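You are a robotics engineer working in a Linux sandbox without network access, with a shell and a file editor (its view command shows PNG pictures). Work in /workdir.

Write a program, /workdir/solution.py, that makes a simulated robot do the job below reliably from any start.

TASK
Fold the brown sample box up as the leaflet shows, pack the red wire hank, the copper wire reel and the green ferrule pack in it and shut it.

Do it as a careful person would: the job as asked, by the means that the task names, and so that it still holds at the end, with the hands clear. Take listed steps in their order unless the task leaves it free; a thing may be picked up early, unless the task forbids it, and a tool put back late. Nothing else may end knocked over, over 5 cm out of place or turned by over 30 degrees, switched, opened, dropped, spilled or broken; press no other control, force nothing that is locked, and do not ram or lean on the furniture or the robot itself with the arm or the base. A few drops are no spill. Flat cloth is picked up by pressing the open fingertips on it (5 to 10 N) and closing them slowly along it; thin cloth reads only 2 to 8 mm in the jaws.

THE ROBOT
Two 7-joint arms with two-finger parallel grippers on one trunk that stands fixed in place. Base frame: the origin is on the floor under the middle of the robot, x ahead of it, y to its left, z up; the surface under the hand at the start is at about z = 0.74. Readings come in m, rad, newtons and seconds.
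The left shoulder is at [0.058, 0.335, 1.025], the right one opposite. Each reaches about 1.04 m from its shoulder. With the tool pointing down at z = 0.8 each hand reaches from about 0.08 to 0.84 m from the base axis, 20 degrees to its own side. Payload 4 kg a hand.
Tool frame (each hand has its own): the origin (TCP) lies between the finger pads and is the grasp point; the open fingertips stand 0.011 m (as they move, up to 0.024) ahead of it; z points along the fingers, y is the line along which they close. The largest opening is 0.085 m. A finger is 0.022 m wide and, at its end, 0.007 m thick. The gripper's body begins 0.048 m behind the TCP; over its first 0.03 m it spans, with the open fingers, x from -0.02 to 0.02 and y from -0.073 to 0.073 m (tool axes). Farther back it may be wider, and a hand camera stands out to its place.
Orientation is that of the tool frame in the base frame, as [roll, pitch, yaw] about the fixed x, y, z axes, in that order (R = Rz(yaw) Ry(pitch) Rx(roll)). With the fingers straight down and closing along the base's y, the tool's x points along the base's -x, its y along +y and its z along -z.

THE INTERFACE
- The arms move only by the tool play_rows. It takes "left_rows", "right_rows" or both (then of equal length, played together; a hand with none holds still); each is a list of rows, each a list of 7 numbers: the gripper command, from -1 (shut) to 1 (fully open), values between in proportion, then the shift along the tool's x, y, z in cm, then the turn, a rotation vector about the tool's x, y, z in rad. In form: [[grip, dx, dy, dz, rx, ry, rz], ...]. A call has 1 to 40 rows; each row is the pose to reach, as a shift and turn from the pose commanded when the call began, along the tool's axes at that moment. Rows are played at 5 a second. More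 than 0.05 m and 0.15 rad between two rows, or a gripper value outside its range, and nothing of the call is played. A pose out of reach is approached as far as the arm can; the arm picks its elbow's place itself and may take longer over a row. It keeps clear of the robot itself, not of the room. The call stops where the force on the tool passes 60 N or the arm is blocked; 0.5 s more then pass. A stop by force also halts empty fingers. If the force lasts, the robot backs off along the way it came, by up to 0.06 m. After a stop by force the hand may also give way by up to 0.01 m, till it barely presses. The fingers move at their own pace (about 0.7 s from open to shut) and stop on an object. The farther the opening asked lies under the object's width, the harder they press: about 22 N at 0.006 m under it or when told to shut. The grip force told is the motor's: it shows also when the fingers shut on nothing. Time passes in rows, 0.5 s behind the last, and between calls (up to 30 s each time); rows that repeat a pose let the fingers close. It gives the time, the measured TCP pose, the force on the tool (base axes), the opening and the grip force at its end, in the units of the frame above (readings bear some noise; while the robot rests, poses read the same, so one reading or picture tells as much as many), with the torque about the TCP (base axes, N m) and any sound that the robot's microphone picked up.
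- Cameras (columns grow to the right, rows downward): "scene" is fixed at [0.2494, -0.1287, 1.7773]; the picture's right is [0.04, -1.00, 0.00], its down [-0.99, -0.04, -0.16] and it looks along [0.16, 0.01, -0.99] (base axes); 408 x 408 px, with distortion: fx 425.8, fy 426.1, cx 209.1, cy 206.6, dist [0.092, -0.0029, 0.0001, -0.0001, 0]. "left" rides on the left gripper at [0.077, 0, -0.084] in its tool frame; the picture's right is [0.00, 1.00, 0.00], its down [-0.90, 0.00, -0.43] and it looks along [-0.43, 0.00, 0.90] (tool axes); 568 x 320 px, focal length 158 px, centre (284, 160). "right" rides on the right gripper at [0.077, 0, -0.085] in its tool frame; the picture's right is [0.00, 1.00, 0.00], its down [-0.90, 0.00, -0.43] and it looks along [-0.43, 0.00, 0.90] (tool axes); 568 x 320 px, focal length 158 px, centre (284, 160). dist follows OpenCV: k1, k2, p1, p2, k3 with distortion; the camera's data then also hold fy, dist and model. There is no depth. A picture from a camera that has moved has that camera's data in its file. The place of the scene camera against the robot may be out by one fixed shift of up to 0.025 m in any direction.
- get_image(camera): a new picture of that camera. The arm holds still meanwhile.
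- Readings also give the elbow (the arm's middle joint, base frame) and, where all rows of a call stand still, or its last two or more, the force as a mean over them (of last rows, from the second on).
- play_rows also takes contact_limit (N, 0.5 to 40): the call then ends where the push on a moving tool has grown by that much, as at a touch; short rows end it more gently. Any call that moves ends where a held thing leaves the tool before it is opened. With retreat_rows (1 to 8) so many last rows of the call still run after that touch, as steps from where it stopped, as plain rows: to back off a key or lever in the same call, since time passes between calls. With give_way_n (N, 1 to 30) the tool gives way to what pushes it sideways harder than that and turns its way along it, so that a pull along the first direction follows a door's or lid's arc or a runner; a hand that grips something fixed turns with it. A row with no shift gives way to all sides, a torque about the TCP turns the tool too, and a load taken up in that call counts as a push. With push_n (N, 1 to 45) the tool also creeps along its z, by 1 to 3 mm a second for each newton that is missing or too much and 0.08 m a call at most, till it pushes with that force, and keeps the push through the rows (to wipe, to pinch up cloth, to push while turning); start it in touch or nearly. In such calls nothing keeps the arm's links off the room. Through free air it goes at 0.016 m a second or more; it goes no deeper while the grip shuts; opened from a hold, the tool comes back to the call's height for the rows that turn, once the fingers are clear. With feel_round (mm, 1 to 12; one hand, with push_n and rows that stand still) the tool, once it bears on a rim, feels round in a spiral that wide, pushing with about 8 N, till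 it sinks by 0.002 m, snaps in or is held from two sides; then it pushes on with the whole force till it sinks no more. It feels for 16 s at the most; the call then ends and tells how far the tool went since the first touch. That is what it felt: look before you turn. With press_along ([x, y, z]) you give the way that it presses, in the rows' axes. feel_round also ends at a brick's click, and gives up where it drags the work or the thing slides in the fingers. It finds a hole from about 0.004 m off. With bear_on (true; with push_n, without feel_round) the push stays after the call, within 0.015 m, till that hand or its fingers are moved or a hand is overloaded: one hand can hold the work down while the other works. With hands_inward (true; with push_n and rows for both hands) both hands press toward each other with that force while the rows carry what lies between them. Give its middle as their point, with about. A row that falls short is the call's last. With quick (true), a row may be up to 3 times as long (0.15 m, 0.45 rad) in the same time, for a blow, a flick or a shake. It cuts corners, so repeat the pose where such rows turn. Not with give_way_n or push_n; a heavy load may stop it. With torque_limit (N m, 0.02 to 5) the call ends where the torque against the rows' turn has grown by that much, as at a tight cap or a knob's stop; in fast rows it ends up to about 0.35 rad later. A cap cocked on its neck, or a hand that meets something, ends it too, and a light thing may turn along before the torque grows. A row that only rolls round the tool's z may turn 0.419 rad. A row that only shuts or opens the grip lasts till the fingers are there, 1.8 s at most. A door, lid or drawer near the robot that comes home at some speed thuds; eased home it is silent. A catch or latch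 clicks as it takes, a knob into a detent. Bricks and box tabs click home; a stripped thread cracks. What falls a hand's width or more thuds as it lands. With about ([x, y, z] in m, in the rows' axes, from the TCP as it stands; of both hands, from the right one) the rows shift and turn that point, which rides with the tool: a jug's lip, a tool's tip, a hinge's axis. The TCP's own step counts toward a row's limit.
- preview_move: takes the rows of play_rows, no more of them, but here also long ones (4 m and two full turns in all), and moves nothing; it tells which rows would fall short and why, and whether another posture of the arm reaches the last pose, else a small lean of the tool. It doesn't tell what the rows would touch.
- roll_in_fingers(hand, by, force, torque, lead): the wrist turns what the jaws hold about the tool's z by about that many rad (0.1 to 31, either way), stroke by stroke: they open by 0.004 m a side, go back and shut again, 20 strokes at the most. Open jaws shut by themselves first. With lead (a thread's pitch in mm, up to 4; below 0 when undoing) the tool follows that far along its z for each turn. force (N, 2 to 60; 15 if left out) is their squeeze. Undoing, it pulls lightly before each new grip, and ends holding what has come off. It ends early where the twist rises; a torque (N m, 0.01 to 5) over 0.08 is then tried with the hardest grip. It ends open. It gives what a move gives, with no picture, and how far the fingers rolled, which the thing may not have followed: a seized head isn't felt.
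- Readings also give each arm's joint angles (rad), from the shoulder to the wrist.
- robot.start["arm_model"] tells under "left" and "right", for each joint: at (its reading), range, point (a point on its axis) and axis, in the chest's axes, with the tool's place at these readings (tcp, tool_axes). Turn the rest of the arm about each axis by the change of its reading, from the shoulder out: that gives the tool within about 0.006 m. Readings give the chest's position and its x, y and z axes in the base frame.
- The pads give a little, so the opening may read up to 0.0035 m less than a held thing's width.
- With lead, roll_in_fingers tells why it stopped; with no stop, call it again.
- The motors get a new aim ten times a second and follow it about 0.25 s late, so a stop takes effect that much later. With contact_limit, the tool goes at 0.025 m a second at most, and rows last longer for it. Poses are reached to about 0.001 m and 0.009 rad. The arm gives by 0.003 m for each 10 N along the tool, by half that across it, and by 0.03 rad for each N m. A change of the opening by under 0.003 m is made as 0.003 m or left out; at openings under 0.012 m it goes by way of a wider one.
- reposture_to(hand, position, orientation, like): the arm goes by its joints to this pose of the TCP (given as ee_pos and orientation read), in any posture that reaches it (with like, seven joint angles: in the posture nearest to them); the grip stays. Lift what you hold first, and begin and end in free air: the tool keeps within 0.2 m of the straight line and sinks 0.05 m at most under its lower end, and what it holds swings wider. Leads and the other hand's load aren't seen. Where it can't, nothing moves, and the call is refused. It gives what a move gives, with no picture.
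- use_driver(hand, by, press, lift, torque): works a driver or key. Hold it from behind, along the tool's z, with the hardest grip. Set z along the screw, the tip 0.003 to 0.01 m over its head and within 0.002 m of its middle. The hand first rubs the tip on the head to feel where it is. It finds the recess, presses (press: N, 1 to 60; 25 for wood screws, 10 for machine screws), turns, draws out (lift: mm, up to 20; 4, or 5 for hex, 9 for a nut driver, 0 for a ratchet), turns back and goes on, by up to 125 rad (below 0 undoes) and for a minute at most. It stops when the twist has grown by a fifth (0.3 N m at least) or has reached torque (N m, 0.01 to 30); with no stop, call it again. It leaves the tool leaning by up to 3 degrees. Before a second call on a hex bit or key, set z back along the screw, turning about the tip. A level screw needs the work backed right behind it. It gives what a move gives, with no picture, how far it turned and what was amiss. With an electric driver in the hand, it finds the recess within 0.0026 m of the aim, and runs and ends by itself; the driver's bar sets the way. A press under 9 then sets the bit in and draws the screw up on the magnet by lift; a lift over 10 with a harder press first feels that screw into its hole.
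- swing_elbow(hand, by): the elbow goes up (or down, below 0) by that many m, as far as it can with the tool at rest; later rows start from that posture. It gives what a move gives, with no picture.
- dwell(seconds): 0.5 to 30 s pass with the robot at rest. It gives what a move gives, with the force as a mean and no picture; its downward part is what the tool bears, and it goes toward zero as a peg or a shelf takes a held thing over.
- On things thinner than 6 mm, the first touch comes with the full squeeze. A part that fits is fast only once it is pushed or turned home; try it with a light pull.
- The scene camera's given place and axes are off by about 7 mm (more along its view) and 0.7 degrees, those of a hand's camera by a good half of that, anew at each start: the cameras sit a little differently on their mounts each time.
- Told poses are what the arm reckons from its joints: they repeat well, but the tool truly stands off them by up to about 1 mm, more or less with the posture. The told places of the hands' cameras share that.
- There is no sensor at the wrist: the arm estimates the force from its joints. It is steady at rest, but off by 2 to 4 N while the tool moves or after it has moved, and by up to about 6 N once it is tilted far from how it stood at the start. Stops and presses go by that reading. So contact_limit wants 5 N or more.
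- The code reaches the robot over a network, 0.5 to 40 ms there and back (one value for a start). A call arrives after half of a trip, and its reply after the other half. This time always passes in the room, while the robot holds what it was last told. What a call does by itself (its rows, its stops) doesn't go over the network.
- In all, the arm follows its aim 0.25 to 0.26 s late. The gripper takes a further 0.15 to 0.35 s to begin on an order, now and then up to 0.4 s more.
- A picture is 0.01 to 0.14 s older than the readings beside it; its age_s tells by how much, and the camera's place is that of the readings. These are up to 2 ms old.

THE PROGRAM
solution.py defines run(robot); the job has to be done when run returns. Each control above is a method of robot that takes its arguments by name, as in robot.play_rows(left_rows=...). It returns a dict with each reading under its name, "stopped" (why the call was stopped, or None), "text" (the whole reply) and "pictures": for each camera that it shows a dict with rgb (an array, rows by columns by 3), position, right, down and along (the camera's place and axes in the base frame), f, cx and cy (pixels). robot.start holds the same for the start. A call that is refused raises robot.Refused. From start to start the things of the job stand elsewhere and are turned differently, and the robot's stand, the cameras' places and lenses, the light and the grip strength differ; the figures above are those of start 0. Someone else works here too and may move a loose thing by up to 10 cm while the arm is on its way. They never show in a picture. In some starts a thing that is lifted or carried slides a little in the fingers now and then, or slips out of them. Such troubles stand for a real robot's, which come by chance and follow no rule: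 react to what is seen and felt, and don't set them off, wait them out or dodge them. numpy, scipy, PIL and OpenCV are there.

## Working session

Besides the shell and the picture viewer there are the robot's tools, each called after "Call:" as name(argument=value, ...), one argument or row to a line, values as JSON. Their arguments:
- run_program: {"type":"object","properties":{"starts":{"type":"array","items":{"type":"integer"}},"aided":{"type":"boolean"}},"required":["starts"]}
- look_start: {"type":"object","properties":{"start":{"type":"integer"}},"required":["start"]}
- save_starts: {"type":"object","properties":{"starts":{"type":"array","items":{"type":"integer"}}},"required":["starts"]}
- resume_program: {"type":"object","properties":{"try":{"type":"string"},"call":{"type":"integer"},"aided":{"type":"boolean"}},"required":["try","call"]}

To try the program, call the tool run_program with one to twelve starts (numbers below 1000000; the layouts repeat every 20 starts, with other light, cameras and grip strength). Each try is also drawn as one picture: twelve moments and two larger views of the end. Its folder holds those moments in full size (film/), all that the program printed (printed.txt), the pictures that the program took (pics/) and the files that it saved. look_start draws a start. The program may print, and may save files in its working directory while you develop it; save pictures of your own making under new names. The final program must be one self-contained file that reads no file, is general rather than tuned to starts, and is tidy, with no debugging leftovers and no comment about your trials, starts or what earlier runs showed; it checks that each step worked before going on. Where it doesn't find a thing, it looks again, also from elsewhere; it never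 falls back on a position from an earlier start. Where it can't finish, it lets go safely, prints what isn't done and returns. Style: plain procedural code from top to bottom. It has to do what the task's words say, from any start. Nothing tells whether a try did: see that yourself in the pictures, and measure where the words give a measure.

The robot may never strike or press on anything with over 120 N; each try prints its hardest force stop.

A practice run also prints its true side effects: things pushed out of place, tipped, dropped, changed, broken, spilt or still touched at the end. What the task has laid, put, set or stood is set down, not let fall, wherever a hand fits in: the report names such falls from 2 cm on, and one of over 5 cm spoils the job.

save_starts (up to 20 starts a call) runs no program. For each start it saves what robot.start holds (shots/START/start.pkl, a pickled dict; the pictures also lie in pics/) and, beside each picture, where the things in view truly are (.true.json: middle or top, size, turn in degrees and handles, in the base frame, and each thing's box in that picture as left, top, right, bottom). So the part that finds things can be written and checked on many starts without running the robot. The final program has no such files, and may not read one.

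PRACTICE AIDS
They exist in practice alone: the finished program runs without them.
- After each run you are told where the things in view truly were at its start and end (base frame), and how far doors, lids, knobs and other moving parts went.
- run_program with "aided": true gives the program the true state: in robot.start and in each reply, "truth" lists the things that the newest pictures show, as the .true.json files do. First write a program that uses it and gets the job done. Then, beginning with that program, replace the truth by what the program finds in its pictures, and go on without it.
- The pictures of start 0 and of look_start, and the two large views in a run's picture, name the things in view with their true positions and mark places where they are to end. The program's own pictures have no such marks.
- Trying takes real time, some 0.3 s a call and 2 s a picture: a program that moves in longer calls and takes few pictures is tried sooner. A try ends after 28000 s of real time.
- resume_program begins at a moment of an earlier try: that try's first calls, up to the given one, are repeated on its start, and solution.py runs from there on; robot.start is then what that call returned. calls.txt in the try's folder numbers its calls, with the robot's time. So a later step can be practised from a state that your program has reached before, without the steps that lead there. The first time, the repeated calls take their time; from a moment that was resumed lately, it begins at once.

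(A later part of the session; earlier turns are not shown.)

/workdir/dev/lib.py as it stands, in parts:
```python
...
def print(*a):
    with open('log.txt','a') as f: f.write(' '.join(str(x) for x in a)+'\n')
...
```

```bash
cd /workdir; ./lg | cut -c1-210
```

```text
/workdir/runs/013_start2
box [ 396.2 -124.9] 167.12 6
drag t=5.2 | r tip [-0.  19.2  2.6] cmd [-0. 20. -2.] F [2.6 0.2 8. ] w 85.6
dragged  box [ 7. 11.  3.] 169.0 t=6.8 | r tip [ 1.3 21.   2.2] cmd [-0. 20. -2.] F [3.5 2.1 8.4] w 86.0
       {} (array([ 6., 11.,  3.]), 169.0)
box [ 413.7 -111. ] 169.23 6
   TEXT ["stopped in row 7 (right hand): the force on the tool changed by as much as was asked; the commanded pose now lies on the row's line, as far along as t"]
touch t=20.7 | r tip [112.9  24.8   2. ] cmd [113.   24.8   2.2] F [ 0.5 -0.9  2.5] w 59.2
z -1.5474929887223068
pressed  box [-0. -0.  3.] 169.0 t=26.3 | l tip [  0.7 -35.3   7.9] cmd [  5.5 -39.7 -10.1] F [ 3.  -0.4 31.3] w 0.0
box [ 413.7 -111.2] 169.23 6
push  box [-0. -0.  3.] 169.0 t=28.2 | r tip [103.2  24.3   1.5] cmd [94.8 25.   0.5] F [16.1 -2.4  7.6] w 61.2 | l tip [  0.7 -35.5   8. ] cmd [ 10.5 -39.9 -10.1] F [-6.   2.2 27.5] w 0.0
a10 right side=7.5 box [-1. -0.  3.] 170.0 t=29.3 | r tip [101.7  25.5   8.6] cmd [94.1 25.  10.8] F [14.9 -1.5 -1.7] w 60.8
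a20 right side=16.6 box [-1. -0.  3.] 170.0 t=30.5 | r tip [99.9 25.4 16.9] cmd [92.2 25.  18.9] F [13.8 -2.7 -2.5] w 60.4
a30 right side=25.0 box [-1. -0.  3.] 170.0 t=31.6 | r tip [96.7 25.9 24.2] cmd [89.  25.  25.7] F [13.4 -1.8 -0.4] w 60.8
a40 right side=34.4 box [-1. -0.  3.] 170.0 t=32.8 | r tip [92.3 25.8 31.5] cmd [84.7 25.  31.9] F [12.6 -0.6  2.1] w 60.8
a50 right side=42.8 box [-1. -0.  3.] 170.0 t=33.9 | r tip [87.2 25.5 37.3] cmd [79.3 25.  37.2] F [14.5 -0.3  5.1] w 60.8
a60 right side=51.9 box [-1. -0.  3.] 170.0 t=35.0 | r tip [81.1 25.3 43. ] cmd [73.2 25.  41.5] F [15.6  1.2  9.1] w 61.2
a50 right side=44.5 box [-1. -0.  3.] 170.0 t=36.2 | r tip [86.1 25.6 38.3] cmd [79.3 25.  37.2] F [13.2  0.2  8.2] w 60.8
a40 right side=36.1 box [-1. -0.  3.] 170.0 t=37.3 | r tip [91.2 25.8 32.8] cmd [84.7 25.  31.9] F [12.5  0.7  5.5] w 60.8
a30 right side=27.2 box [-1. -0.  3.] 170.0 t=38.5 | r tip [95.6 25.8 25.6] cmd [89.  25.  25.7] F [10.7  0.4  5.1] w 60.8
a20 right side=18.7 box [-1. -0.  3.] 170.0 t=39.6 | r tip [98.6 25.8 18.8] cmd [92.2 25.  18.9] F [12.2  0.2  4.5] w 60.8
out right side=18.6 box [-1. -0.  3.] 170.0 t=41.1 | r tip [111.6  24.2  21. ] cmd [112.1  25.   22.1] F [ 2.2 -1.5 -0.9] w 59.2 | l tip [  0.1 -36.    8. ] cmd [ 10.5 -39.9 -10.1] F [-5.4  0.3 28.3] w 0.0
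a45 right side=34.1 box [-1. -0.  3.] 170.0 t=43.4 | r tip [93.4 24.8 24.8] cmd [88.7 25.  24.6] F [10.8 -1.4  2. ] w 60.4
a60 right side=50.2 box [-1. -0.  3.] 170.0 t=44.6 | r tip [83.5 24.9 33.7] cmd [78.4 25.  33. ] F [11.7 -0.9  4. ] w 60.4
a75 right side=69.5 box [-1. -0.  3.] 170.0 t=45.7 | r tip [68.6 24.7 39.2] cmd [66.2 25.  38.5] F [ 7.5 -0.5  2.5] w 60.0
a90 right side=84.7 box [-1. -0.  3.] 170.0 t=46.8 | r tip [54.9 24.5 41.4] cmd [53.1 25.  41.6] F [ 6.7 -1.6 -0.6] w 59.6
a105 right side=99.2 box [-1. -0.  3.] 170.0 t=48.0 | r tip [44.8 24.3 40.9] cmd [43.2 25.  40.3] F [ 4.8 -0.5  3.1] w 59.6
a115 right side=109.2 box [-1. -0.  3.] 170.0 t=49.1 | r tip [37.8 24.4 39.1] cmd [37. 25. 38.] F [ 5.2 -1.2  1.5] w 59.6
a100 right side=96.7 box [-1. -0.  3.] 170.0 t=50.2 | r tip [46.5 24.5 40.9] cmd [46.5 25.  41. ] F [3.5 0.4 0.1] w 59.6
a85 right side=82.7 box [-1. -0.  3.] 170.0 t=51.5 | r tip [57.  24.5 39.6] cmd [57.5 25.  40.3] F [ 2.6 -1.4 -1.6] w 59.2
up right side=54.1 box [-1. -0.  3.] 170.0 t=53.6 | r tip [ 79.4  24.6 111.8] cmd [ 80.1  25.  112.1] F [ 1.2 -0.3 -0.5] w 59.2 | l tip [  0.5 -36.    8. ] cmd [ 10.5 -39.9 -10.1] F [-4.6 -0.2 28.6] w 0.0
       {'right side': 53.9} (array([ 0., -2.,  3.]), 170.0)
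box [ 413.6 -109. ] 170.4 6
   TEXT ["stopped in row 7 (right hand): the force on the tool changed by as much as was asked; the commanded pose now lies on the row's line, as far along as t"]
touch t=59.8 | r tip [-113.7   24.5    1.5] cmd [-113.7   24.5    1.7] F [ 2.5 -2.3  1.8] w 59.2
z -2.057836686256006
pressed  box [-0. -0.  3.] 170.0 t=65.6 | l tip [ -0.5 -35.1   8.2] cmd [  4.5 -39.8  -9. ] F [ 3.4 -1.4 29.7] w 0.0
box [ 413.6 -109. ] 170.4 6
push  box [1. 0. 3.] 170.0 t=67.5 | r tip [-103.1   25.9    2.6] cmd [-94.8  25.    0. ] F [-11.6  -1.   -0.3] w 60.8 | l tip [ -0.3 -35.    8.2] cmd [ -0.5 -39.8  -9. ] F [ 9.8 -2.3 32.2] w 0.0
a10 left side=11.4 box [1. 0. 3.] 170.0 t=68.7 | r tip [-101.6   26.6   12.1] cmd [-94.1  25.   10.6] F [-11.4  -0.7  -0.7] w 60.8
a20 left side=21.2 box [1. 0. 3.] 170.0 t=69.8 | r tip [-99.   26.8  20.7] cmd [-92.2  25.   18.9] F [-10.   -2.1  -1. ] w 60.8
a30 left side=30.1 box [1. 0. 3.] 170.0 t=70.9 | r tip [-95.4  26.6  28.4] cmd [-89.   25.   25.7] F [-9.9 -1.8  0.7] w 60.8
a40 left side=38.5 box [1. 0. 3.] 170.0 t=72.1 | r tip [-91.   26.6  34.4] cmd [-84.7  25.   31.9] F [-8.4  0.5  0.9] w 60.4
a50 left side=47.7 box [1. 0. 3.] 170.0 t=73.2 | r tip [-85.1  26.8  40.5] cmd [-79.3  25.   37.2] F [-8.2 -0.7  3.2] w 60.4
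a60 left side=56.7 box [1. 0. 3.] 170.0 t=74.3 | r tip [-78.6  26.7  45.8] cmd [-73.2  25.   41.5] F [-6.8  0.5  4.8] w 60.4
a50 left side=48.8 box [1. 0. 3.] 170.0 t=75.5 | r tip [-84.6  26.9  41.5] cmd [-79.3  25.   37.2] F [-4.3  0.8  4.3] w 60.4
a40 left side=40.4 box [1. 0. 3.] 170.0 t=76.6 | r tip [-89.9  26.7  36. ] cmd [-84.7  25.   31.9] F [-4.8  0.1  4.5] w 60.4
a30 left side=32.2 box [1. 0. 3.] 170.0 t=77.8 | r tip [-94.2  26.7  29.7] cmd [-89.   25.   25.7] F [-5.8 -0.4  4.7] w 60.4
a20 left side=23.3 box [1. 0. 3.] 170.0 t=78.9 | r tip [-98.2  27.   22.8] cmd [-92.2  25.   18.9] F [-7.4  1.   3.7] w 60.4
out left side=20.9 box [1. 0. 3.] 170.0 t=80.4 | r tip [-111.2   25.1   21.4] cmd [-112.1   25.    22.1] F [ 2.1 -0.5 -0.4] w 59.2 | l tip [ -0.  -34.8   8.2] cmd [ -0.5 -39.8  -9. ] F [10.  -1.9 31.8] w 0.0
a45 left side=39.3 box [1. 0. 3.] 170.0 t=82.7 | r tip [-91.5  25.   27.3] cmd [-88.7  25.   24.6] F [-3.8 -1.3 -0.3] w 60.0
a60 left side=53.4 box [1. 0. 3.] 170.0 t=83.8 | r tip [-82.3  24.9  36.2] cmd [-78.4  25.   33. ] F [-3.6 -0.3  1.2] w 60.0
a75 left side=70.1 box [1. 0. 3.] 170.0 t=85.0 | r tip [-69.   25.   41.2] cmd [-66.2  25.   38.5] F [-2.6 -1.4  2.3] w 60.0
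a90 left side=85.9 box [1. 0. 3.] 170.0 t=86.1 | r tip [-54.9  24.9  43.3] cmd [-53.1  25.   41.6] F [-3.6 -2.4 -1. ] w 59.6
a105 left side=99.3 box [1. 0. 3.] 170.0 t=87.3 | r tip [-45.2  24.9  42.8] cmd [-43.2  25.   40.3] F [-3.1 -0.5  2.8] w 59.6
a115 left side=108.6 box [1. 0. 3.] 170.0 t=88.4 | r tip [-38.7  25.   40.6] cmd [-37.  25.  38.] F [-1.6 -0.9  3.1] w 59.6
a100 left side=98.9 box [1. 0. 3.] 170.0 t=89.5 | r tip [-45.8  25.2  42. ] cmd [-46.5  25.   41. ] F [ 0.4 -0.7  1.2] w 59.6
a85 left side=84.1 box [1. 0. 3.] 170.0 t=90.7 | r tip [-56.5  25.8  40.1] cmd [-57.5  25.   40.3] F [0.8 0.1 0.7] w 59.2
up left side=54.1 box [1. 0. 3.] 170.0 t=93.5 | r tip [-80.6  24.3 111.4] cmd [-80.1  25.  112.1] F [ 1.5 -1.8 -0.9] w 59.2 | l tip [ -0.4 -34.8   8.2] cmd [ -0.5 -39.8  -9. ] F [ 9.6 -1.8 32.1] w 0.0
       {'left side': 54.1, 'right side': 53.9} (array([1., 0., 3.]), 170.0)
       {'left side': 54.1, 'right side': 53.9} (array([1., 0., 3.]), 170.0)
```

```bash
cd /workdir; ls; cat dev/lib.py; echo -------; cat dev/e2.py; cat lg pv
```

```text
dev
fit.py
geo.py
lg
m0.png
m1.png
pics
pv
runs
shots
solution.py
start0
tab.py
tab2.py
top.py
v.png
v2.png
import numpy as np, cv2
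from scipy.spatial.transform import Rotation as Rot

S = {}
L_, R_ = 'left', 'right'
rad = np.radians
def rot(rpy): return Rot.from_euler('xyz', rpy).as_matrix()
def about(axis, deg):
    axis=np.array(axis,float); return Rot.from_rotvec(axis/np.linalg.norm(axis)*rad(deg)).as_matrix()
def tiplen(w):
    ry = 37 - (85.4 - w)/2
    return 11 + np.sqrt(57.5**2 - ry**2) - 44
def frame(z,y):
    z=np.array(z,float); z/=np.linalg.norm(z); y=np.array(y,float); y-=z*(y@z); y/=np.linalg.norm(y)
    return np.array([np.cross(y,z),y,z]).T
def framex(z,x):
    z=np.array(z,float); z/=np.linalg.norm(z); x=np.array(x,float); x-=z*(x@z); x/=np.linalg.norm(x)
    return np.array([x,np.cross(z,x),z]).T
def note(r):
    if 'clock' in r: S['last'] = r
    for t in r.get('truth',[]) or []:
        S.setdefault('T',{})[t['name'].replace('brown sample box ','')]=t
def meas(h):
    r=S['last']; return np.array(r[h+'_ee_pos'])*1000, rot(r[h+'_orientation'])
def init(robot):
    S.clear(); S['robot'] = robot; r = robot.start; note(r)
    if 'clock' not in r: r=robot.dwell(seconds=0.5); note(r)
    for h in (L_,R_):
        p,R=meas(h); w=r[h+'_gripper_width']*1000
        S[h] = dict(p=p, R=R, w=85. if w>84 else 0. if w<2 else w)
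def setbox(o,yaw):
    S['o']=np.array(o,float); S['B']=about([0,0,1],yaw)
def truebox():
    T=S['T']; b=T['brown sample box']; ys=[b['yaw']]
    o=np.array(T['inside']['top'])*1000; o[2]=740
    setbox(o,b['yaw'])
def pose(tip,R,w):
    """box-frame fingertip pose -> base frame TCP pose"""
    Rw=S['B']@R
    return (S['o']+S['B']@np.array(tip,float)-Rw[:,2]*tiplen(w), Rw, w)
def cur(h):
    c=S[h]; return (c['p'],c['R'],c['w'])
def tipof(h,m=True):
    p,R=meas(h) if m else cur(h)[:2]; w=S['last'][h+'_gripper_width']*1000 if m else S[h]['w']
    return S['B'].T@(p+R[:,2]*tiplen(w)-S['o'])
MID={L_:-30.,R_:30.}
D0=np.diag([1.,-1,-1])
def split(h,R):
    ax=np.cross([0,0,-1.],R[:,2]); s=np.linalg.norm(ax)
    sw=ax/s*np.arctan2(s,-R[2,2]) if s>1e-9 else np.zeros(3)
    x=Rot.from_rotvec(-sw).apply(R[:,0])
    phi=(np.degrees(np.arctan2(x[1],x[0]))-MID[h]+180)%360-180+MID[h]
    return sw,phi
def lerp(h,a,b,t):
    (s0,f0),(s1,f1)=split(h,a[1]),split(h,b[1])
    R=Rot.from_rotvec(s0+(s1-s0)*t).as_matrix()@about([0,0,1],f0+(f1-f0)*t)@D0
    return (a[0]+(b[0]-a[0])*t, R, a[2]+(b[2]-a[2])*t)
def turn(h,a,b):
    (s0,f0),(s1,f1)=split(h,a[1]),split(h,b[1])
    return np.hypot(np.linalg.norm(s1-s0),rad(f1-f0))*1.0+0.3*min(np.linalg.norm(s1-s0),abs(rad(f1-f0)))
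def play(left=None,right=None,step=40,astep=0.14,**kw):
    paths={h:(p if isinstance(p,list) else [p]) for h,p in ((L_,left),(R_,right)) if p is not None}
    n=max(len(p) for p in paths.values())
    for h in paths: paths[h]=[cur(h)]+paths[h]+[paths[h][-1]]*(n-len(paths[h]))
    dense={h:[] for h in paths}
    for i in range(n):
        k=1
        for h,p in paths.items():
            k=max(k,np.ceil(np.linalg.norm(p[i+1][0]-p[i][0])/step),np.ceil(turn(h,p[i],p[i+1])/astep))
        for h,p in paths.items():
            dense[h]+=[lerp(h,p[i],p[i+1],j/k) for j in range(1,int(k)+1)]
    m=len(next(iter(dense.values()))); i=0
    while i<m:
        n=min(40,m-i)
        for h,d in dense.items():
            tot=np.cumsum([turn(h,x,y) for x,y in zip([cur(h)]+d[i:i+n],d[i:i+n])]); n=min(n,max(1,int((tot<2.6).sum())))
        args={}
        for h,d in dense.items():
            p0,R0,_=cur(h)
            args[h+'_rows']=[[float(x) for x in (np.clip(w/42.5-1,-1,1),*(R0.T@(p-p0)/10),*Rot.from_matrix(R0.T@R).as_rotvec())] for p,R,w in d[i:i+n]]
        r=S['robot'].play_rows(**args,**kw); note(r)
        ex=[l for l in r['text'].split('\n') if not l.startswith(('clock','left_','right_','chest','right joints','left joints','stops so far'))]
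        if ex: print('   TEXT',[e[:150] for e in ex])
        bad=r['stopped'] or any('short' in l or 'out of reach' in l for l in ex)
        for h,d in dense.items():
            p,R,w=d[i+n-1]; S[h].update(p=p,R=R,w=w)
            if bad or 'push_n' in kw: S[h]['p'],S[h]['R']=meas(h)
        if r['stopped']: break
        if bad: break
        i+=n
    return r
def mv(h,path,**kw): return play(**{h:path},**kw)
def show(tag,*hs):
    r=S['last']; s=f"{tag} t={r['clock']}"
    for h in hs:
        s+=f" | {h[0]} tip {np.round(tipof(h),1)} cmd {np.round(tipof(h,False),1)} F {np.round(S['B'].T@r[h+'_contact_force'],1)} w {r[h+'_gripper_width']*1000:.1f}"
    print(s)
def snap(*cams):
    seen={}
    for c in cams or ('scene',):
        r=S['robot'].get_image(camera=c); note(r)
        for t in r.get('truth',[]) or []: seen[t['name'].replace('brown sample box ','')]=t
    b=seen.get('inside')
    print('      ',{k:t['now'] for k,t in seen.items() if 'now' in t and abs(t['now'])>0.4}, b and (np.round(S['B'].T@(np.array(b['top'])*1000-S['o'])),b['yaw']))
    return r
def print(*a):
    with open('log.txt','a') as f: f.write(' '.join(str(x) for x in a)+'\n')
np.set_printoptions(suppress=True,linewidth=200)
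def angs(*names):
    t={x['name'].replace('brown sample box ',''):x for x in S['last'].get('truth',[]) or []}
    s=' '.join(f"{n}={t[n]['now']}" if n in t else f'{n}=?' for n in names)
    if 'inside' in t: s+=f" box {np.round(S['B'].T@(np.array(t['inside']['top'])*1000-S['o']))} {t['inside']['yaw']}"
    return s
def fing(pt,R,w,side):
    """pose with the inner tip edge of one finger (side=+1: at tool +y) at pt"""
    return pose(np.array(pt,float)-side*R[:,1]*w/2,R,w)
def force(h): return S['B'].T@np.array(S['last'][h+'_contact_force'])
def shifted(h,d):
    p,R,w=cur(h); return (p+S['B']@np.array(d,float),R,w)
DOWN=np.array([0,0,-1.])
PIV={'back wall':(0,84.9),'front wall':(0,-88.2),'left side':(-81.5,-1.7),'right side':(81.5,-1.7)}
def truenow():
    return {x['name'].replace('brown sample box ',''):x for x in S['last'].get('truth',[]) or []}
def truebox():
    T=truenow(); A=[];B=[]
    if 'inside' in T: A.append((0,0)); B.append(T['inside']['top'][:2])
    if 'brown sample box' in T: A.append((0,-1.7)); B.append(T['brown sample box']['centre'][:2])
    for k,p in PIV.items():
        if k in T: A.append(p); B.append(T[k]['pivot'][:2])
    A=np.array(A,float);B=np.array(B)*1000; a0,b0=A.mean(0),B.mean(0); H=(A-a0).T@(B-b0)
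    a=np.degrees(np.arctan2(H[0,1]-H[1,0],H[0,0]+H[1,1]))
    if len(A)<4: a=T['inside']['yaw']
    o=b0-about([0,0,1],a)[:2,:2]@a0
    setbox([*o,740],a); print('box',o.round(1),round(a,2),len(A))
def tool(lean_to,lean,cam):
    """tool whose top leans by lean degrees toward the horizontal direction lean_to, camera toward cam"""
    d=np.array([*lean_to,0.]); d/=np.linalg.norm(d)
    return about(np.cross([0,0,1.],d),lean)@framex(DOWN,[*cam,0])
def press(h,at,R,want,top=3):
    mv(h,pose([*at,top+12],R,0)); f0=force(h)
    low=abs(R[2,0])*11+abs(R[2,1])*6.5
    mv(h,pose([*at,top+low-1],R,0),step=6)
    want=np.array(want,float)
    for k in (0.45,0.8,1,1):
        mv(h,[shifted(h,-0.5*(want*k-(force(h)-f0)))]*2)
    S[h]['f0']=f0; show('pressed '+angs(),h)
def lift(h,dz=80):
    t=tipof(h); R=S['B'].T@meas(h)[1]
    mv(h,[pose(t+[0,0,3],R,S[h]['w']),pose(t+[0,0,dz],R,S[h]['w'])])
-------
def drag(h,to,yaw):
    R=tool((1,0),0,(0,-1)); y0=np.degrees(np.arctan2(S['B'][1,0],S['B'][0,0]))%360; o0=S['o'].copy()
    mv(h,pose([0,20,120],R,85)); mv(h,pose([0,20,6],R,85)); mv(h,pose([0,20,-2],R,85),step=4); show('drag',h)
    path=[]
    n=int(max(np.linalg.norm(o0[:2]-to)/10,abs(yaw-y0)/3))+1
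    for t in np.linspace(0,1,n+1)[1:]:
        setbox(o0+(np.array([*to,740])-o0)*t,y0+(yaw-y0)*t); path.append(pose([0,20,-2],R,85))
    mv(h,path); show('dragged '+angs(),h); lift(h,150)
def side(s):
    nm='right side' if s>0 else 'left side'
    Rh=tool((0,-1),30,(0,-1)); V=25; W=60
    Rr=tool((s,0),4,(0,1)); sd=np.sign(Rr[0,1])*s
    F=lambda u,z: fing([s*u,V,z],Rr,W,sd)
    play(pose([0,-35,90],Rh,0),F(142,90)); mv(R_,F(142,8)); 
    r=mv(R_,F(142,-5),step=2,contact_limit=6); show('touch',R_)
    z=(tipof(R_)+sd*Rr[:,1]*W/2)[2]-1.5; print('z',z)
    press(L_,(0,-35),Rh,(0,0,33)); truebox()
    push=10
    mv(R_,F(135,z))
    play(left=[shifted(L_,[s*k,0,0]) for k in (2,4,5)],right=[F(134.7-push*k/3,z) for k in (1,2,3)]); show('push '+angs(),R_,L_)
    a0=0
    def arc(a0,a,r): return [F(81.5+r*np.cos(rad(b)),z*max(0,1-b/20)+2*min(1,b/10)+r*np.sin(rad(b))) for b in np.linspace(a0,a,4)[1:]]
    for a in (10,20,30,40,50,60,50,40,30,20):
        mv(R_,arc(a0,a,53.2-push),step=20); show(f'a{a} '+angs(nm),R_); a0=a
    mv(R_,F(142,20),step=5); show('out '+angs(nm),R_,L_)
    mv(R_,F(142,3),step=8)
    def arc2(b,r):
        t=rad(b); e=np.array([81.5+r*np.cos(t)+1.5*np.sin(t),1.5+r*np.sin(t)-1.5*np.cos(t)])
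        if b<86: return F(e[0],e[1]-14)
        return F(83+38*np.cos(t),1.5+38*np.sin(t))
    a0=30
    for a in (45,60,75,90,105,115,100,85):
        mv(R_,[arc2(b,51) for b in np.linspace(a0,a,4)[1:]]); show(f'a{a} '+angs(nm),R_); a0=a
    mv(R_,F(110,38),step=10); mv(R_,F(110,110)); show('up '+angs(nm),R_,L_)
    lift(L_); snap('right'); 
def run(robot):
    init(robot); truebox()
    drag(R_,np.array([420,-100]),180); snap('right'); truebox()
    side(1); truebox(); side(-1); snap('scene')
#!/bin/bash
d=$(ls -d /workdir/runs/* | tail -${1:-1} | head -1); echo $d; find $d -name log.txt | xargs cat
#!/usr/bin/env python3
import sys,glob,cv2,numpy as np,os
a=sys.argv[1:]
d=sorted(glob.glob('/workdir/runs/*'))[-1]
if a and a[0].startswith('r='): d=glob.glob('/workdir/runs/'+a.pop(0)[2:]+'*')[0]
sc=1.0
if a and a[0].startswith('s='): sc=float(a.pop(0)[2:])
fs=sorted(f for f in glob.glob(d+'/pics/*.png') if not os.path.basename(f).startswith('000'))
if a:
    sel=[]
    for x in a:
        if ':' in x: i,j=x.split(':'); sel+=fs[int(i) if i else None:int(j) if j else None]
        else: sel.append(fs[int(x)])
    fs=sel
ims=[]
for f in fs:
    im=cv2.imread(f); s=320/im.shape[0]*sc; im=cv2.resize(im,None,fx=s,fy=s,interpolation=cv2.INTER_CUBIC)
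    cv2.putText(im,os.path.basename(f)[:-4],(3,14),0,0.5,(0,255,255),1); ims.append(im)
W=1720; rows=[[]]
for im in ims:
    if rows[-1] and sum(i.shape[1] for i in rows[-1])+im.shape[1]>W: rows.append([])
    rows[-1].append(im)
rows=[np.hstack([i[:int(320*sc)] for i in r]) for r in rows]; w=max(r.shape[1] for r in rows)
cv2.imwrite('/workdir/v.png',np.vstack([np.pad(r,((0,0),(0,w-r.shape[1]),(0,0))) for r in rows])); print(d,[os.path.basename(f) for f in fs])
```

View /workdir/start0/pics/000_scene.png

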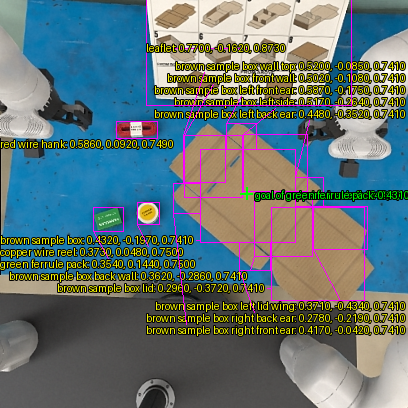

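```bash
cd /workdir; ls runs runs/* | head -80; ./lg | tail -50; cat shots/0/pics/000_scene.true.json | head -c 5000
```

```text
runs:
002_start0
003_start10
004_start10
005_start10
006_start10
007_start10
008_start10
009_start10
010_start10
011_start10
012_start10
013_start2

runs/002_start0:
calls.txt
film
film.png
pics
printed.txt
solution.py

runs/003_start10:
calls.txt
film
film.png
pics
printed.txt
solution.py

runs/004_start10:
calls.txt
film
film.png
pics
printed.txt
solution.py

runs/005_start10:
calls.txt
film
film.png
log.txt
pics
printed.txt
solution.py

runs/006_start10:
calls.txt
film
film.png
log.txt
pics
printed.txt
solution.py

runs/007_start10:
calls.txt
film
film.png
log.txt
pics
printed.txt
solution.py

runs/008_start10:
calls.txt
film
film.png
log.txt
pics
printed.txt
solution.py

runs/009_start10:
calls.txt
film
film.png
log.txt
pics
a10 right side=7.5 box [-1. -0.  3.] 170.0 t=29.3 | r tip [101.7  25.5   8.6] cmd [94.1 25.  10.8] F [14.9 -1.5 -1.7] w 60.8
a20 right side=16.6 box [-1. -0.  3.] 170.0 t=30.5 | r tip [99.9 25.4 16.9] cmd [92.2 25.  18.9] F [13.8 -2.7 -2.5] w 60.4
a30 right side=25.0 box [-1. -0.  3.] 170.0 t=31.6 | r tip [96.7 25.9 24.2] cmd [89.  25.  25.7] F [13.4 -1.8 -0.4] w 60.8
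a40 right side=34.4 box [-1. -0.  3.] 170.0 t=32.8 | r tip [92.3 25.8 31.5] cmd [84.7 25.  31.9] F [12.6 -0.6  2.1] w 60.8
a50 right side=42.8 box [-1. -0.  3.] 170.0 t=33.9 | r tip [87.2 25.5 37.3] cmd [79.3 25.  37.2] F [14.5 -0.3  5.1] w 60.8
a60 right side=51.9 box [-1. -0.  3.] 170.0 t=35.0 | r tip [81.1 25.3 43. ] cmd [73.2 25.  41.5] F [15.6  1.2  9.1] w 61.2
a50 right side=44.5 box [-1. -0.  3.] 170.0 t=36.2 | r tip [86.1 25.6 38.3] cmd [79.3 25.  37.2] F [13.2  0.2  8.2] w 60.8
a40 right side=36.1 box [-1. -0.  3.] 170.0 t=37.3 | r tip [91.2 25.8 32.8] cmd [84.7 25.  31.9] F [12.5  0.7  5.5] w 60.8
a30 right side=27.2 box [-1. -0.  3.] 170.0 t=38.5 | r tip [95.6 25.8 25.6] cmd [89.  25.  25.7] F [10.7  0.4  5.1] w 60.8
a20 right side=18.7 box [-1. -0.  3.] 170.0 t=39.6 | r tip [98.6 25.8 18.8] cmd [92.2 25.  18.9] F [12.2  0.2  4.5] w 60.8
out right side=18.6 box [-1. -0.  3.] 170.0 t=41.1 | r tip [111.6  24.2  21. ] cmd [112.1  25.   22.1] F [ 2.2 -1.5 -0.9] w 59.2 | l tip [  0.1 -36.    8. ] cmd [ 10.5 -39.9 -10.1] F [-5.4  0.3 28.3] w 0.0
a45 right side=34.1 box [-1. -0.  3.] 170.0 t=43.4 | r tip [93.4 24.8 24.8] cmd [88.7 25.  24.6] F [10.8 -1.4  2. ] w 60.4
a60 right side=50.2 box [-1. -0.  3.] 170.0 t=44.6 | r tip [83.5 24.9 33.7] cmd [78.4 25.  33. ] F [11.7 -0.9  4. ] w 60.4
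a75 right side=69.5 box [-1. -0.  3.] 170.0 t=45.7 | r tip [68.6 24.7 39.2] cmd [66.2 25.  38.5] F [ 7.5 -0.5  2.5] w 60.0
a90 right side=84.7 box [-1. -0.  3.] 170.0 t=46.8 | r tip [54.9 24.5 41.4] cmd [53.1 25.  41.6] F [ 6.7 -1.6 -0.6] w 59.6
a105 right side=99.2 box [-1. -0.  3.] 170.0 t=48.0 | r tip [44.8 24.3 40.9] cmd [43.2 25.  40.3] F [ 4.8 -0.5  3.1] w 59.6
a115 right side=109.2 box [-1. -0.  3.] 170.0 t=49.1 | r tip [37.8 24.4 39.1] cmd [37. 25. 38.] F [ 5.2 -1.2  1.5] w 59.6
a100 right side=96.7 box [-1. -0.  3.] 170.0 t=50.2 | r tip [46.5 24.5 40.9] cmd [46.5 25.  41. ] F [3.5 0.4 0.1] w 59.6
a85 right side=82.7 box [-1. -0.  3.] 170.0 t=51.5 | r tip [57.  24.5 39.6] cmd [57.5 25.  40.3] F [ 2.6 -1.4 -1.6] w 59.2
up right side=54.1 box [-1. -0.  3.] 170.0 t=53.6 | r tip [ 79.4  24.6 111.8] cmd [ 80.1  25.  112.1] F [ 1.2 -0.3 -0.5] w 59.2 | l tip [  0.5 -36.    8. ] cmd [ 10.5 -39.9 -10.1] F [-4.6 -0.2 28.6] w 0.0
       {'right side': 53.9} (array([ 0., -2.,  3.]), 170.0)
box [ 413.6 -109. ] 170.4 6
   TEXT ["stopped in row 7 (right hand): the force on the tool changed by as much as was asked; the commanded pose now lies on the row's line, as far along as t"]
touch t=59.8 | r tip [-113.7   24.5    1.5] cmd [-113.7   24.5    1.7] F [ 2.5 -2.3  1.8] w 59.2
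z -2.057836686256006
pressed  box [-0. -0.  3.] 170.0 t=65.6 | l tip [ -0.5 -35.1   8.2] cmd [  4.5 -39.8  -9. ] F [ 3.4 -1.4 29.7] w 0.0
box [ 413.6 -109. ] 170.4 6
push  box [1. 0. 3.] 170.0 t=67.5 | r tip [-103.1   25.9    2.6] cmd [-94.8  25.    0. ] F [-11.6  -1.   -0.3] w 60.8 | l tip [ -0.3 -35.    8.2] cmd [ -0.5 -39.8  -9. ] F [ 9.8 -2.3 32.2] w 0.0
a10 left side=11.4 box [1. 0. 3.] 170.0 t=68.7 | r tip [-101.6   26.6   12.1] cmd [-94.1  25.   10.6] F [-11.4  -0.7  -0.7] w 60.8
a20 left side=21.2 box [1. 0. 3.] 170.0 t=69.8 | r tip [-99.   26.8  20.7] cmd [-92.2  25.   18.9] F [-10.   -2.1  -1. ] w 60.8
a30 left side=30.1 box [1. 0. 3.] 170.0 t=70.9 | r tip [-95.4  26.6  28.4] cmd [-89.   25.   25.7] F [-9.9 -1.8  0.7] w 60.8
a40 left side=38.5 box [1. 0. 3.] 170.0 t=72.1 | r tip [-91.   26.6  34.4] cmd [-84.7  25.   31.9] F [-8.4  0.5  0.9] w 60.4
a50 left side=47.7 box [1. 0. 3.] 170.0 t=73.2 | r tip [-85.1  26.8  40.5] cmd [-79.3  25.   37.2] F [-8.2 -0.7  3.2] w 60.4
a60 left side=56.7 box [1. 0. 3.] 170.0 t=74.3 | r tip [-78.6  26.7  45.8] cmd [-73.2  25.   41.5] F [-6.8  0.5  4.8] w 60.4
a50 left side=48.8 box [1. 0. 3.] 170.0 t=75.5 | r tip [-84.6  26.9  41.5] cmd [-79.3  25.   37.2] F [-4.3  0.8  4.3] w 60.4
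a40 left side=40.4 box [1. 0. 3.] 170.0 t=76.6 | r tip [-89.9  26.7  36. ] cmd [-84.7  25.   31.9] F [-4.8  0.1  4.5] w 60.4
a30 left side=32.2 box [1. 0. 3.] 170.0 t=77.8 | r tip [-94.2  26.7  29.7] cmd [-89.   25.   25.7] F [-5.8 -0.4  4.7] w 60.4
a20 left side=23.3 box [1. 0. 3.] 170.0 t=78.9 | r tip [-98.2  27.   22.8] cmd [-92.2  25.   18.9] F [-7.4  1.   3.7] w 60.4
out left side=20.9 box [1. 0. 3.] 170.0 t=80.4 | r tip [-111.2   25.1   21.4] cmd [-112.1   25.    22.1] F [ 2.1 -0.5 -0.4] w 59.2 | l tip [ -0.  -34.8   8.2] cmd [ -0.5 -39.8  -9. ] F [10.  -1.9 31.8] w 0.0
a45 left side=39.3 box [1. 0. 3.] 170.0 t=82.7 | r tip [-91.5  25.   27.3] cmd [-88.7  25.   24.6] F [-3.8 -1.3 -0.3] w 60.0
a60 left side=53.4 box [1. 0. 3.] 170.0 t=83.8 | r tip [-82.3  24.9  36.2] cmd [-78.4  25.   33. ] F [-3.6 -0.3  1.2] w 60.0
a75 left side=70.1 box [1. 0. 3.] 170.0 t=85.0 | r tip [-69.   25.   41.2] cmd [-66.2  25.   38.5] F [-2.6 -1.4  2.3] w 60.0
a90 left side=85.9 box [1. 0. 3.] 170.0 t=86.1 | r tip [-54.9  24.9  43.3] cmd [-53.1  25.   41.6] F [-3.6 -2.4 -1. ] w 59.6
a105 left side=99.3 box [1. 0. 3.] 170.0 t=87.3 | r tip [-45.2  24.9  42.8] cmd [-43.2  25.   40.3] F [-3.1 -0.5  2.8] w 59.6
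a115 left side=108.6 box [1. 0. 3.] 170.0 t=88.4 | r tip [-38.7  25.   40.6] cmd [-37.  25.  38.] F [-1.6 -0.9  3.1] w 59.6
a100 left side=98.9 box [1. 0. 3.] 170.0 t=89.5 | r tip [-45.8  25.2  42. ] cmd [-46.5  25.   41. ] F [ 0.4 -0.7  1.2] w 59.6
a85 left side=84.1 box [1. 0. 3.] 170.0 t=90.7 | r tip [-56.5  25.8  40.1] cmd [-57.5  25.   40.3] F [0.8 0.1 0.7] w 59.2
up left side=54.1 box [1. 0. 3.] 170.0 t=93.5 | r tip [-80.6  24.3 111.4] cmd [-80.1  25.  112.1] F [ 1.5 -1.8 -0.9] w 59.2 | l tip [ -0.4 -34.8   8.2] cmd [ -0.5 -39.8  -9. ] F [ 9.6 -1.8 32.1] w 0.0
       {'left side': 54.1, 'right side': 53.9} (array([1., 0., 3.]), 170.0)
       {'left side': 54.1, 'right side': 53.9} (array([1., 0., 3.]), 170.0)
{"time_s": 0.0, "things": [{"name": "brown sample box", "centre": [0.432, -0.197, 0.741], "size": [0.163, 0.173, 0.003], "yaw": 142.0, "tilt": 0, "foot_top_z": [0.74, 0.743], "box": [200, 149, 295, 242]}, {"name": "red wire hank", "centre": [0.586, 0.092, 0.749], "size": [0.103, 0.039, 0.018], "yaw": -84.0, "tilt": 0, "foot_top_z": [0.74, 0.758], "box": [116, 121, 157, 138]}, {"name": "brown sample box inside", "top": [0.431, -0.199, 0.743], "size": [0.136, 0.136], "yaw": 142.0}, {"name": "copper wire reel", "centre": [0.373, 0.048, 0.75], "size": [0.052, 0.052, 0.02], "yaw": -59.0, "tilt": 0, "foot_top_z": [0.74, 0.76], "box": [137, 202, 159, 224]}, {"name": "green ferrule pack", "centre": [0.354, 0.144, 0.75], "size": [0.06, 0.04, 0.02], "yaw": 111.0, "tilt": 0, "foot_top_z": [0.74, 0.76], "box": [93, 207, 123, 231]}, {"name": "brown sample box left back ear", "centre": [0.448, -0.352, 0.741], "handles": [[0.426, -0.364, 0.741]], "moves": "turns", "axis": [-0.79, 0.62, 0.0], "pivot": [0.467, -0.33, 0.741], "now": 0.0, "shut_open": [90.0, 0.0], "box": [295, 177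, 323, 206]}, {"name": "brown sample box left side", "centre": [0.517, -0.264, 0.741], "moves": "turns", "axis": [-0.62, -0.79, 0.0], "pivot": [0.496, -0.248, 0.741], "now": -0.0, "shut_open": [90.0, 0.0], "box": [243, 134, 307, 191]}, {"name": "brown sample box back wall", "centre": [0.362, -0.286, 0.741], "moves": "turns", "axis": [-0.79, 0.62, 0.0], "pivot": [0.379, -0.265, 0.741], "now": -0.0, "shut_open": [90.0, 0.0], "box": [254, 193, 312, 256]}, {"name": "brown sample box left lid wing", "centre": [0.371, -0.434, 0.741], "handles": [[0.376, -0.454, 0.741]], "moves": "turns", "axis": [-0.62, -0.79, 0.0], "pivot": [0.357, -0.419, 0.741], "now": 0.0, "shut_open": [90.0, 0.0], "box": [313, 206, 367, 249]}, {"name": "brown sample box left front ear", "centre": [0.587, -0.175, 0.741], "handles": [[0.592, -0.151, 0.741]], "moves": "turns", "axis": [0.79, -0.62, 0.0], "pivot": [0.569, -0.199, 0.741], "now": -0.0, "shut_open": [90.0, 0.0], "box": [226, 123, 256, 149]}, {"name": "brown sample box lid", "centre": [0.296, -0.372, 0.741], "moves": "turns", "axis": [-0.79, 0.62, 0.0], "pivot": [0.346, -0.307, 0.741], "now": 0.0, "shut_open": [90.0, 0.0], "box": [271, 207, 364, 300]}, {"name": "brown sample box front wall", "centre": [0.502, -0.108, 0.741], "moves": "turns", "axis": [0.79, -0.62, 0.0], "pivot": [0.486, -0.129, 0.741], "now": -0.0, "shut_open": [90.0, 0.0], "box": [184, 135, 242, 197]}, {"name": "brown sample box right back ear", "centre": [0.278, -0.219, 0.741], "handles": [[0.267, -0.24, 0.741]], "moves": "turns", "axis": [-0.79, 0.62, 0.0], "pivot": [0.295, -0.196, 0.741], "now": 0.0, "shut_open": [90.0, 0.0], "box": [239, 242, 270, 270]}, {"name": "brown sample box wall top", "centre": [0.52, -0.085, 0.741], "moves": "turns", "axis": [0.79, -0.62, 0.0], "pivot":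 [0.518, -0.087, 0.741], "now": -0.0, "shut_open": [90.0, 0.0], "box": [183, 135, 225, 182]}, {"name": "brown sample box right front ear", "centre": [0.417, -0.042, 0.741], "handles": [[0.434, -0.027, 0.741]], "moves": "turns", "axis": [0.79, -0.62, 0.0], "pivot": [0.398, -0.065, 0.741], "now": -0.0, "shut_open": [90.0, 0.0], "box": [173, 183, 200, 213]}, {"name": "leaflet", "centre": [0.77, -0.162, 0.873], "size": [0.42, 0.193, 0.265], "yaw": -90.0, "tilt": 0, "foot_top_z": [0.74, 1.005], "box": [146, -4, 351, 105]}]}
```

```bash
cd /workdir; cat > geo2.py <<'E'
import json,glob,numpy as np
seen={}
for f in sorted(glob.glob('shots/*/pics/*.true.json')):
    T=json.load(open(f))['things']; d={t['name']:t for t in T}
    if 'brown sample box inside' not in d: continue
    b=d['brown sample box inside']; a=np.radians(b['yaw']); B=np.array([[np.cos(a),-np.sin(a),0],[np.sin(a),np.cos(a),0],[0,0,1]]); o=np.array(b['top']);o[2]=.74
    for t in T:
        if 'moves' in t:
            seen.setdefault(t['name'],[]).append(dict(c=B.T@(np.array(t['centre'])-o)*1000,p=B.T@(np.array(t['pivot'])-o)*1000,ax=B.T@np.array(t['axis']),h=[B.T@(np.array(x)-o)*1000 for x in t.get('handles',[])],so=t['shut_open'],keys=list(t)))
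for k,v in seen.items():
    print(k[17:],len(v),'c',np.mean([x['c'] for x in v],0).round(1),'p',np.mean([x['p'] for x in v],0).round(1),'ax',np.mean([x['ax'] for x in v],0).round(1),'h',np.mean([x['h'] for x in v],0).round(1) if v[0]['h'] else None,v[0]['so'])
E
python3 geo2.py; ls runs/002_start0/pics; cat runs/013_start2/printed.txt | head -30
```

```text
left back ear 60 c [-108.   110.9    1. ] p [-108.8   81.6    1. ] ax [ 1. -0.  0.] h [[-97.5 133.5   1. ]] [90.0, 0.0]
left side 60 c [-108.3   -1.7    1. ] p [-81.5  -1.7   1. ] ax [0. 1. 0.] h None [90.0, 0.0]
back wall 60 c [  0.  111.5   1. ] p [ 0.1 84.9  1. ] ax [ 1. -0.  0.] h None [90.0, 0.0]
left lid wing 36 c [-97.7 222.9   1. ] p [-77.2 219.6   1. ] ax [-0.  1.  0.] h [[-114.   235.2    1. ]] [90.0, 0.0]
left front ear 42 c [-108.1 -114.2    1. ] p [-108.9  -84.9    1. ] ax [-1.  0.  0.] h [[ -97.5 -136.9    1. ]] [90.0, 0.0]
lid 45 c [ -0.4 219.4   1. ] p [  0.  137.8   1. ] ax [1. 0. 0.] h None [90.0, 0.0]
front wall 57 c [  -0. -115.    1.] p [ -0.  -88.3   1. ] ax [-1. -0.  0.] h None [90.0, 0.0]
right back ear 54 c [107.8 110.8   1. ] p [108.6  81.5   1. ] ax [1. 0. 0.] h [[103.7 133.4   1. ]] [90.0, 0.0]
wall top 48 c [  -0.  -144.8    1. ] p [   0.  -141.5    1. ] ax [-1. -0.  0.] h None [90.0, 0.0]
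right front ear 42 c [ 107.8 -114.3    1. ] p [108.5 -84.9   1. ] ax [-1.  0.  0.] h [[ 103.6 -136.9    1. ]] [90.0, 0.0]
right lid wing 24 c [ 97.8 223.2   1. ] p [ 77.  219.7   1. ] ax [-0. -1.  0.] h [[114.4 235.2   1. ]] [90.0, 0.0]
lid flap 9 c [  0.6 323.    1. ] p [  0.9 301.2   1. ] ax [ 1. -0.  0.] h [[  1.  337.9   1. ]] [90.0, 0.0]
right side 54 c [108.2  -1.7   1. ] p [81.5 -1.8  1. ] ax [-0. -1.  0.] h None [90.0, 0.0]
inner wall 42 c [   0.  -174.3    1. ] p [ 1.00e-01 -1.48e+02  1.00e+00] ax [-1.  0.  0.] h [[ 1.000e-01 -1.924e+02  1.000e+00]] [90.0, 0.0]
000_left.json
000_left.png
000_right.json
000_right.png
000_scene.json
000_scene.png
002_right.json
002_right.png
004_right.json
004_right.png
006_right.json
006_right.png
009_right.json
009_right.png
011_right.json
011_right.png
013_right.json
013_right.png
016_right.json
016_right.png
018_right.json
018_right.png
020_right.json
020_right.png
```

```bash
cd /workdir; ./pv r=002 s=1.0 0:9
```

```text
/workdir/runs/002_start0 ['002_right.png', '004_right.png', '006_right.png', '009_right.png', '011_right.png', '013_right.png', '016_right.png', '018_right.png', '020_right.png']
```

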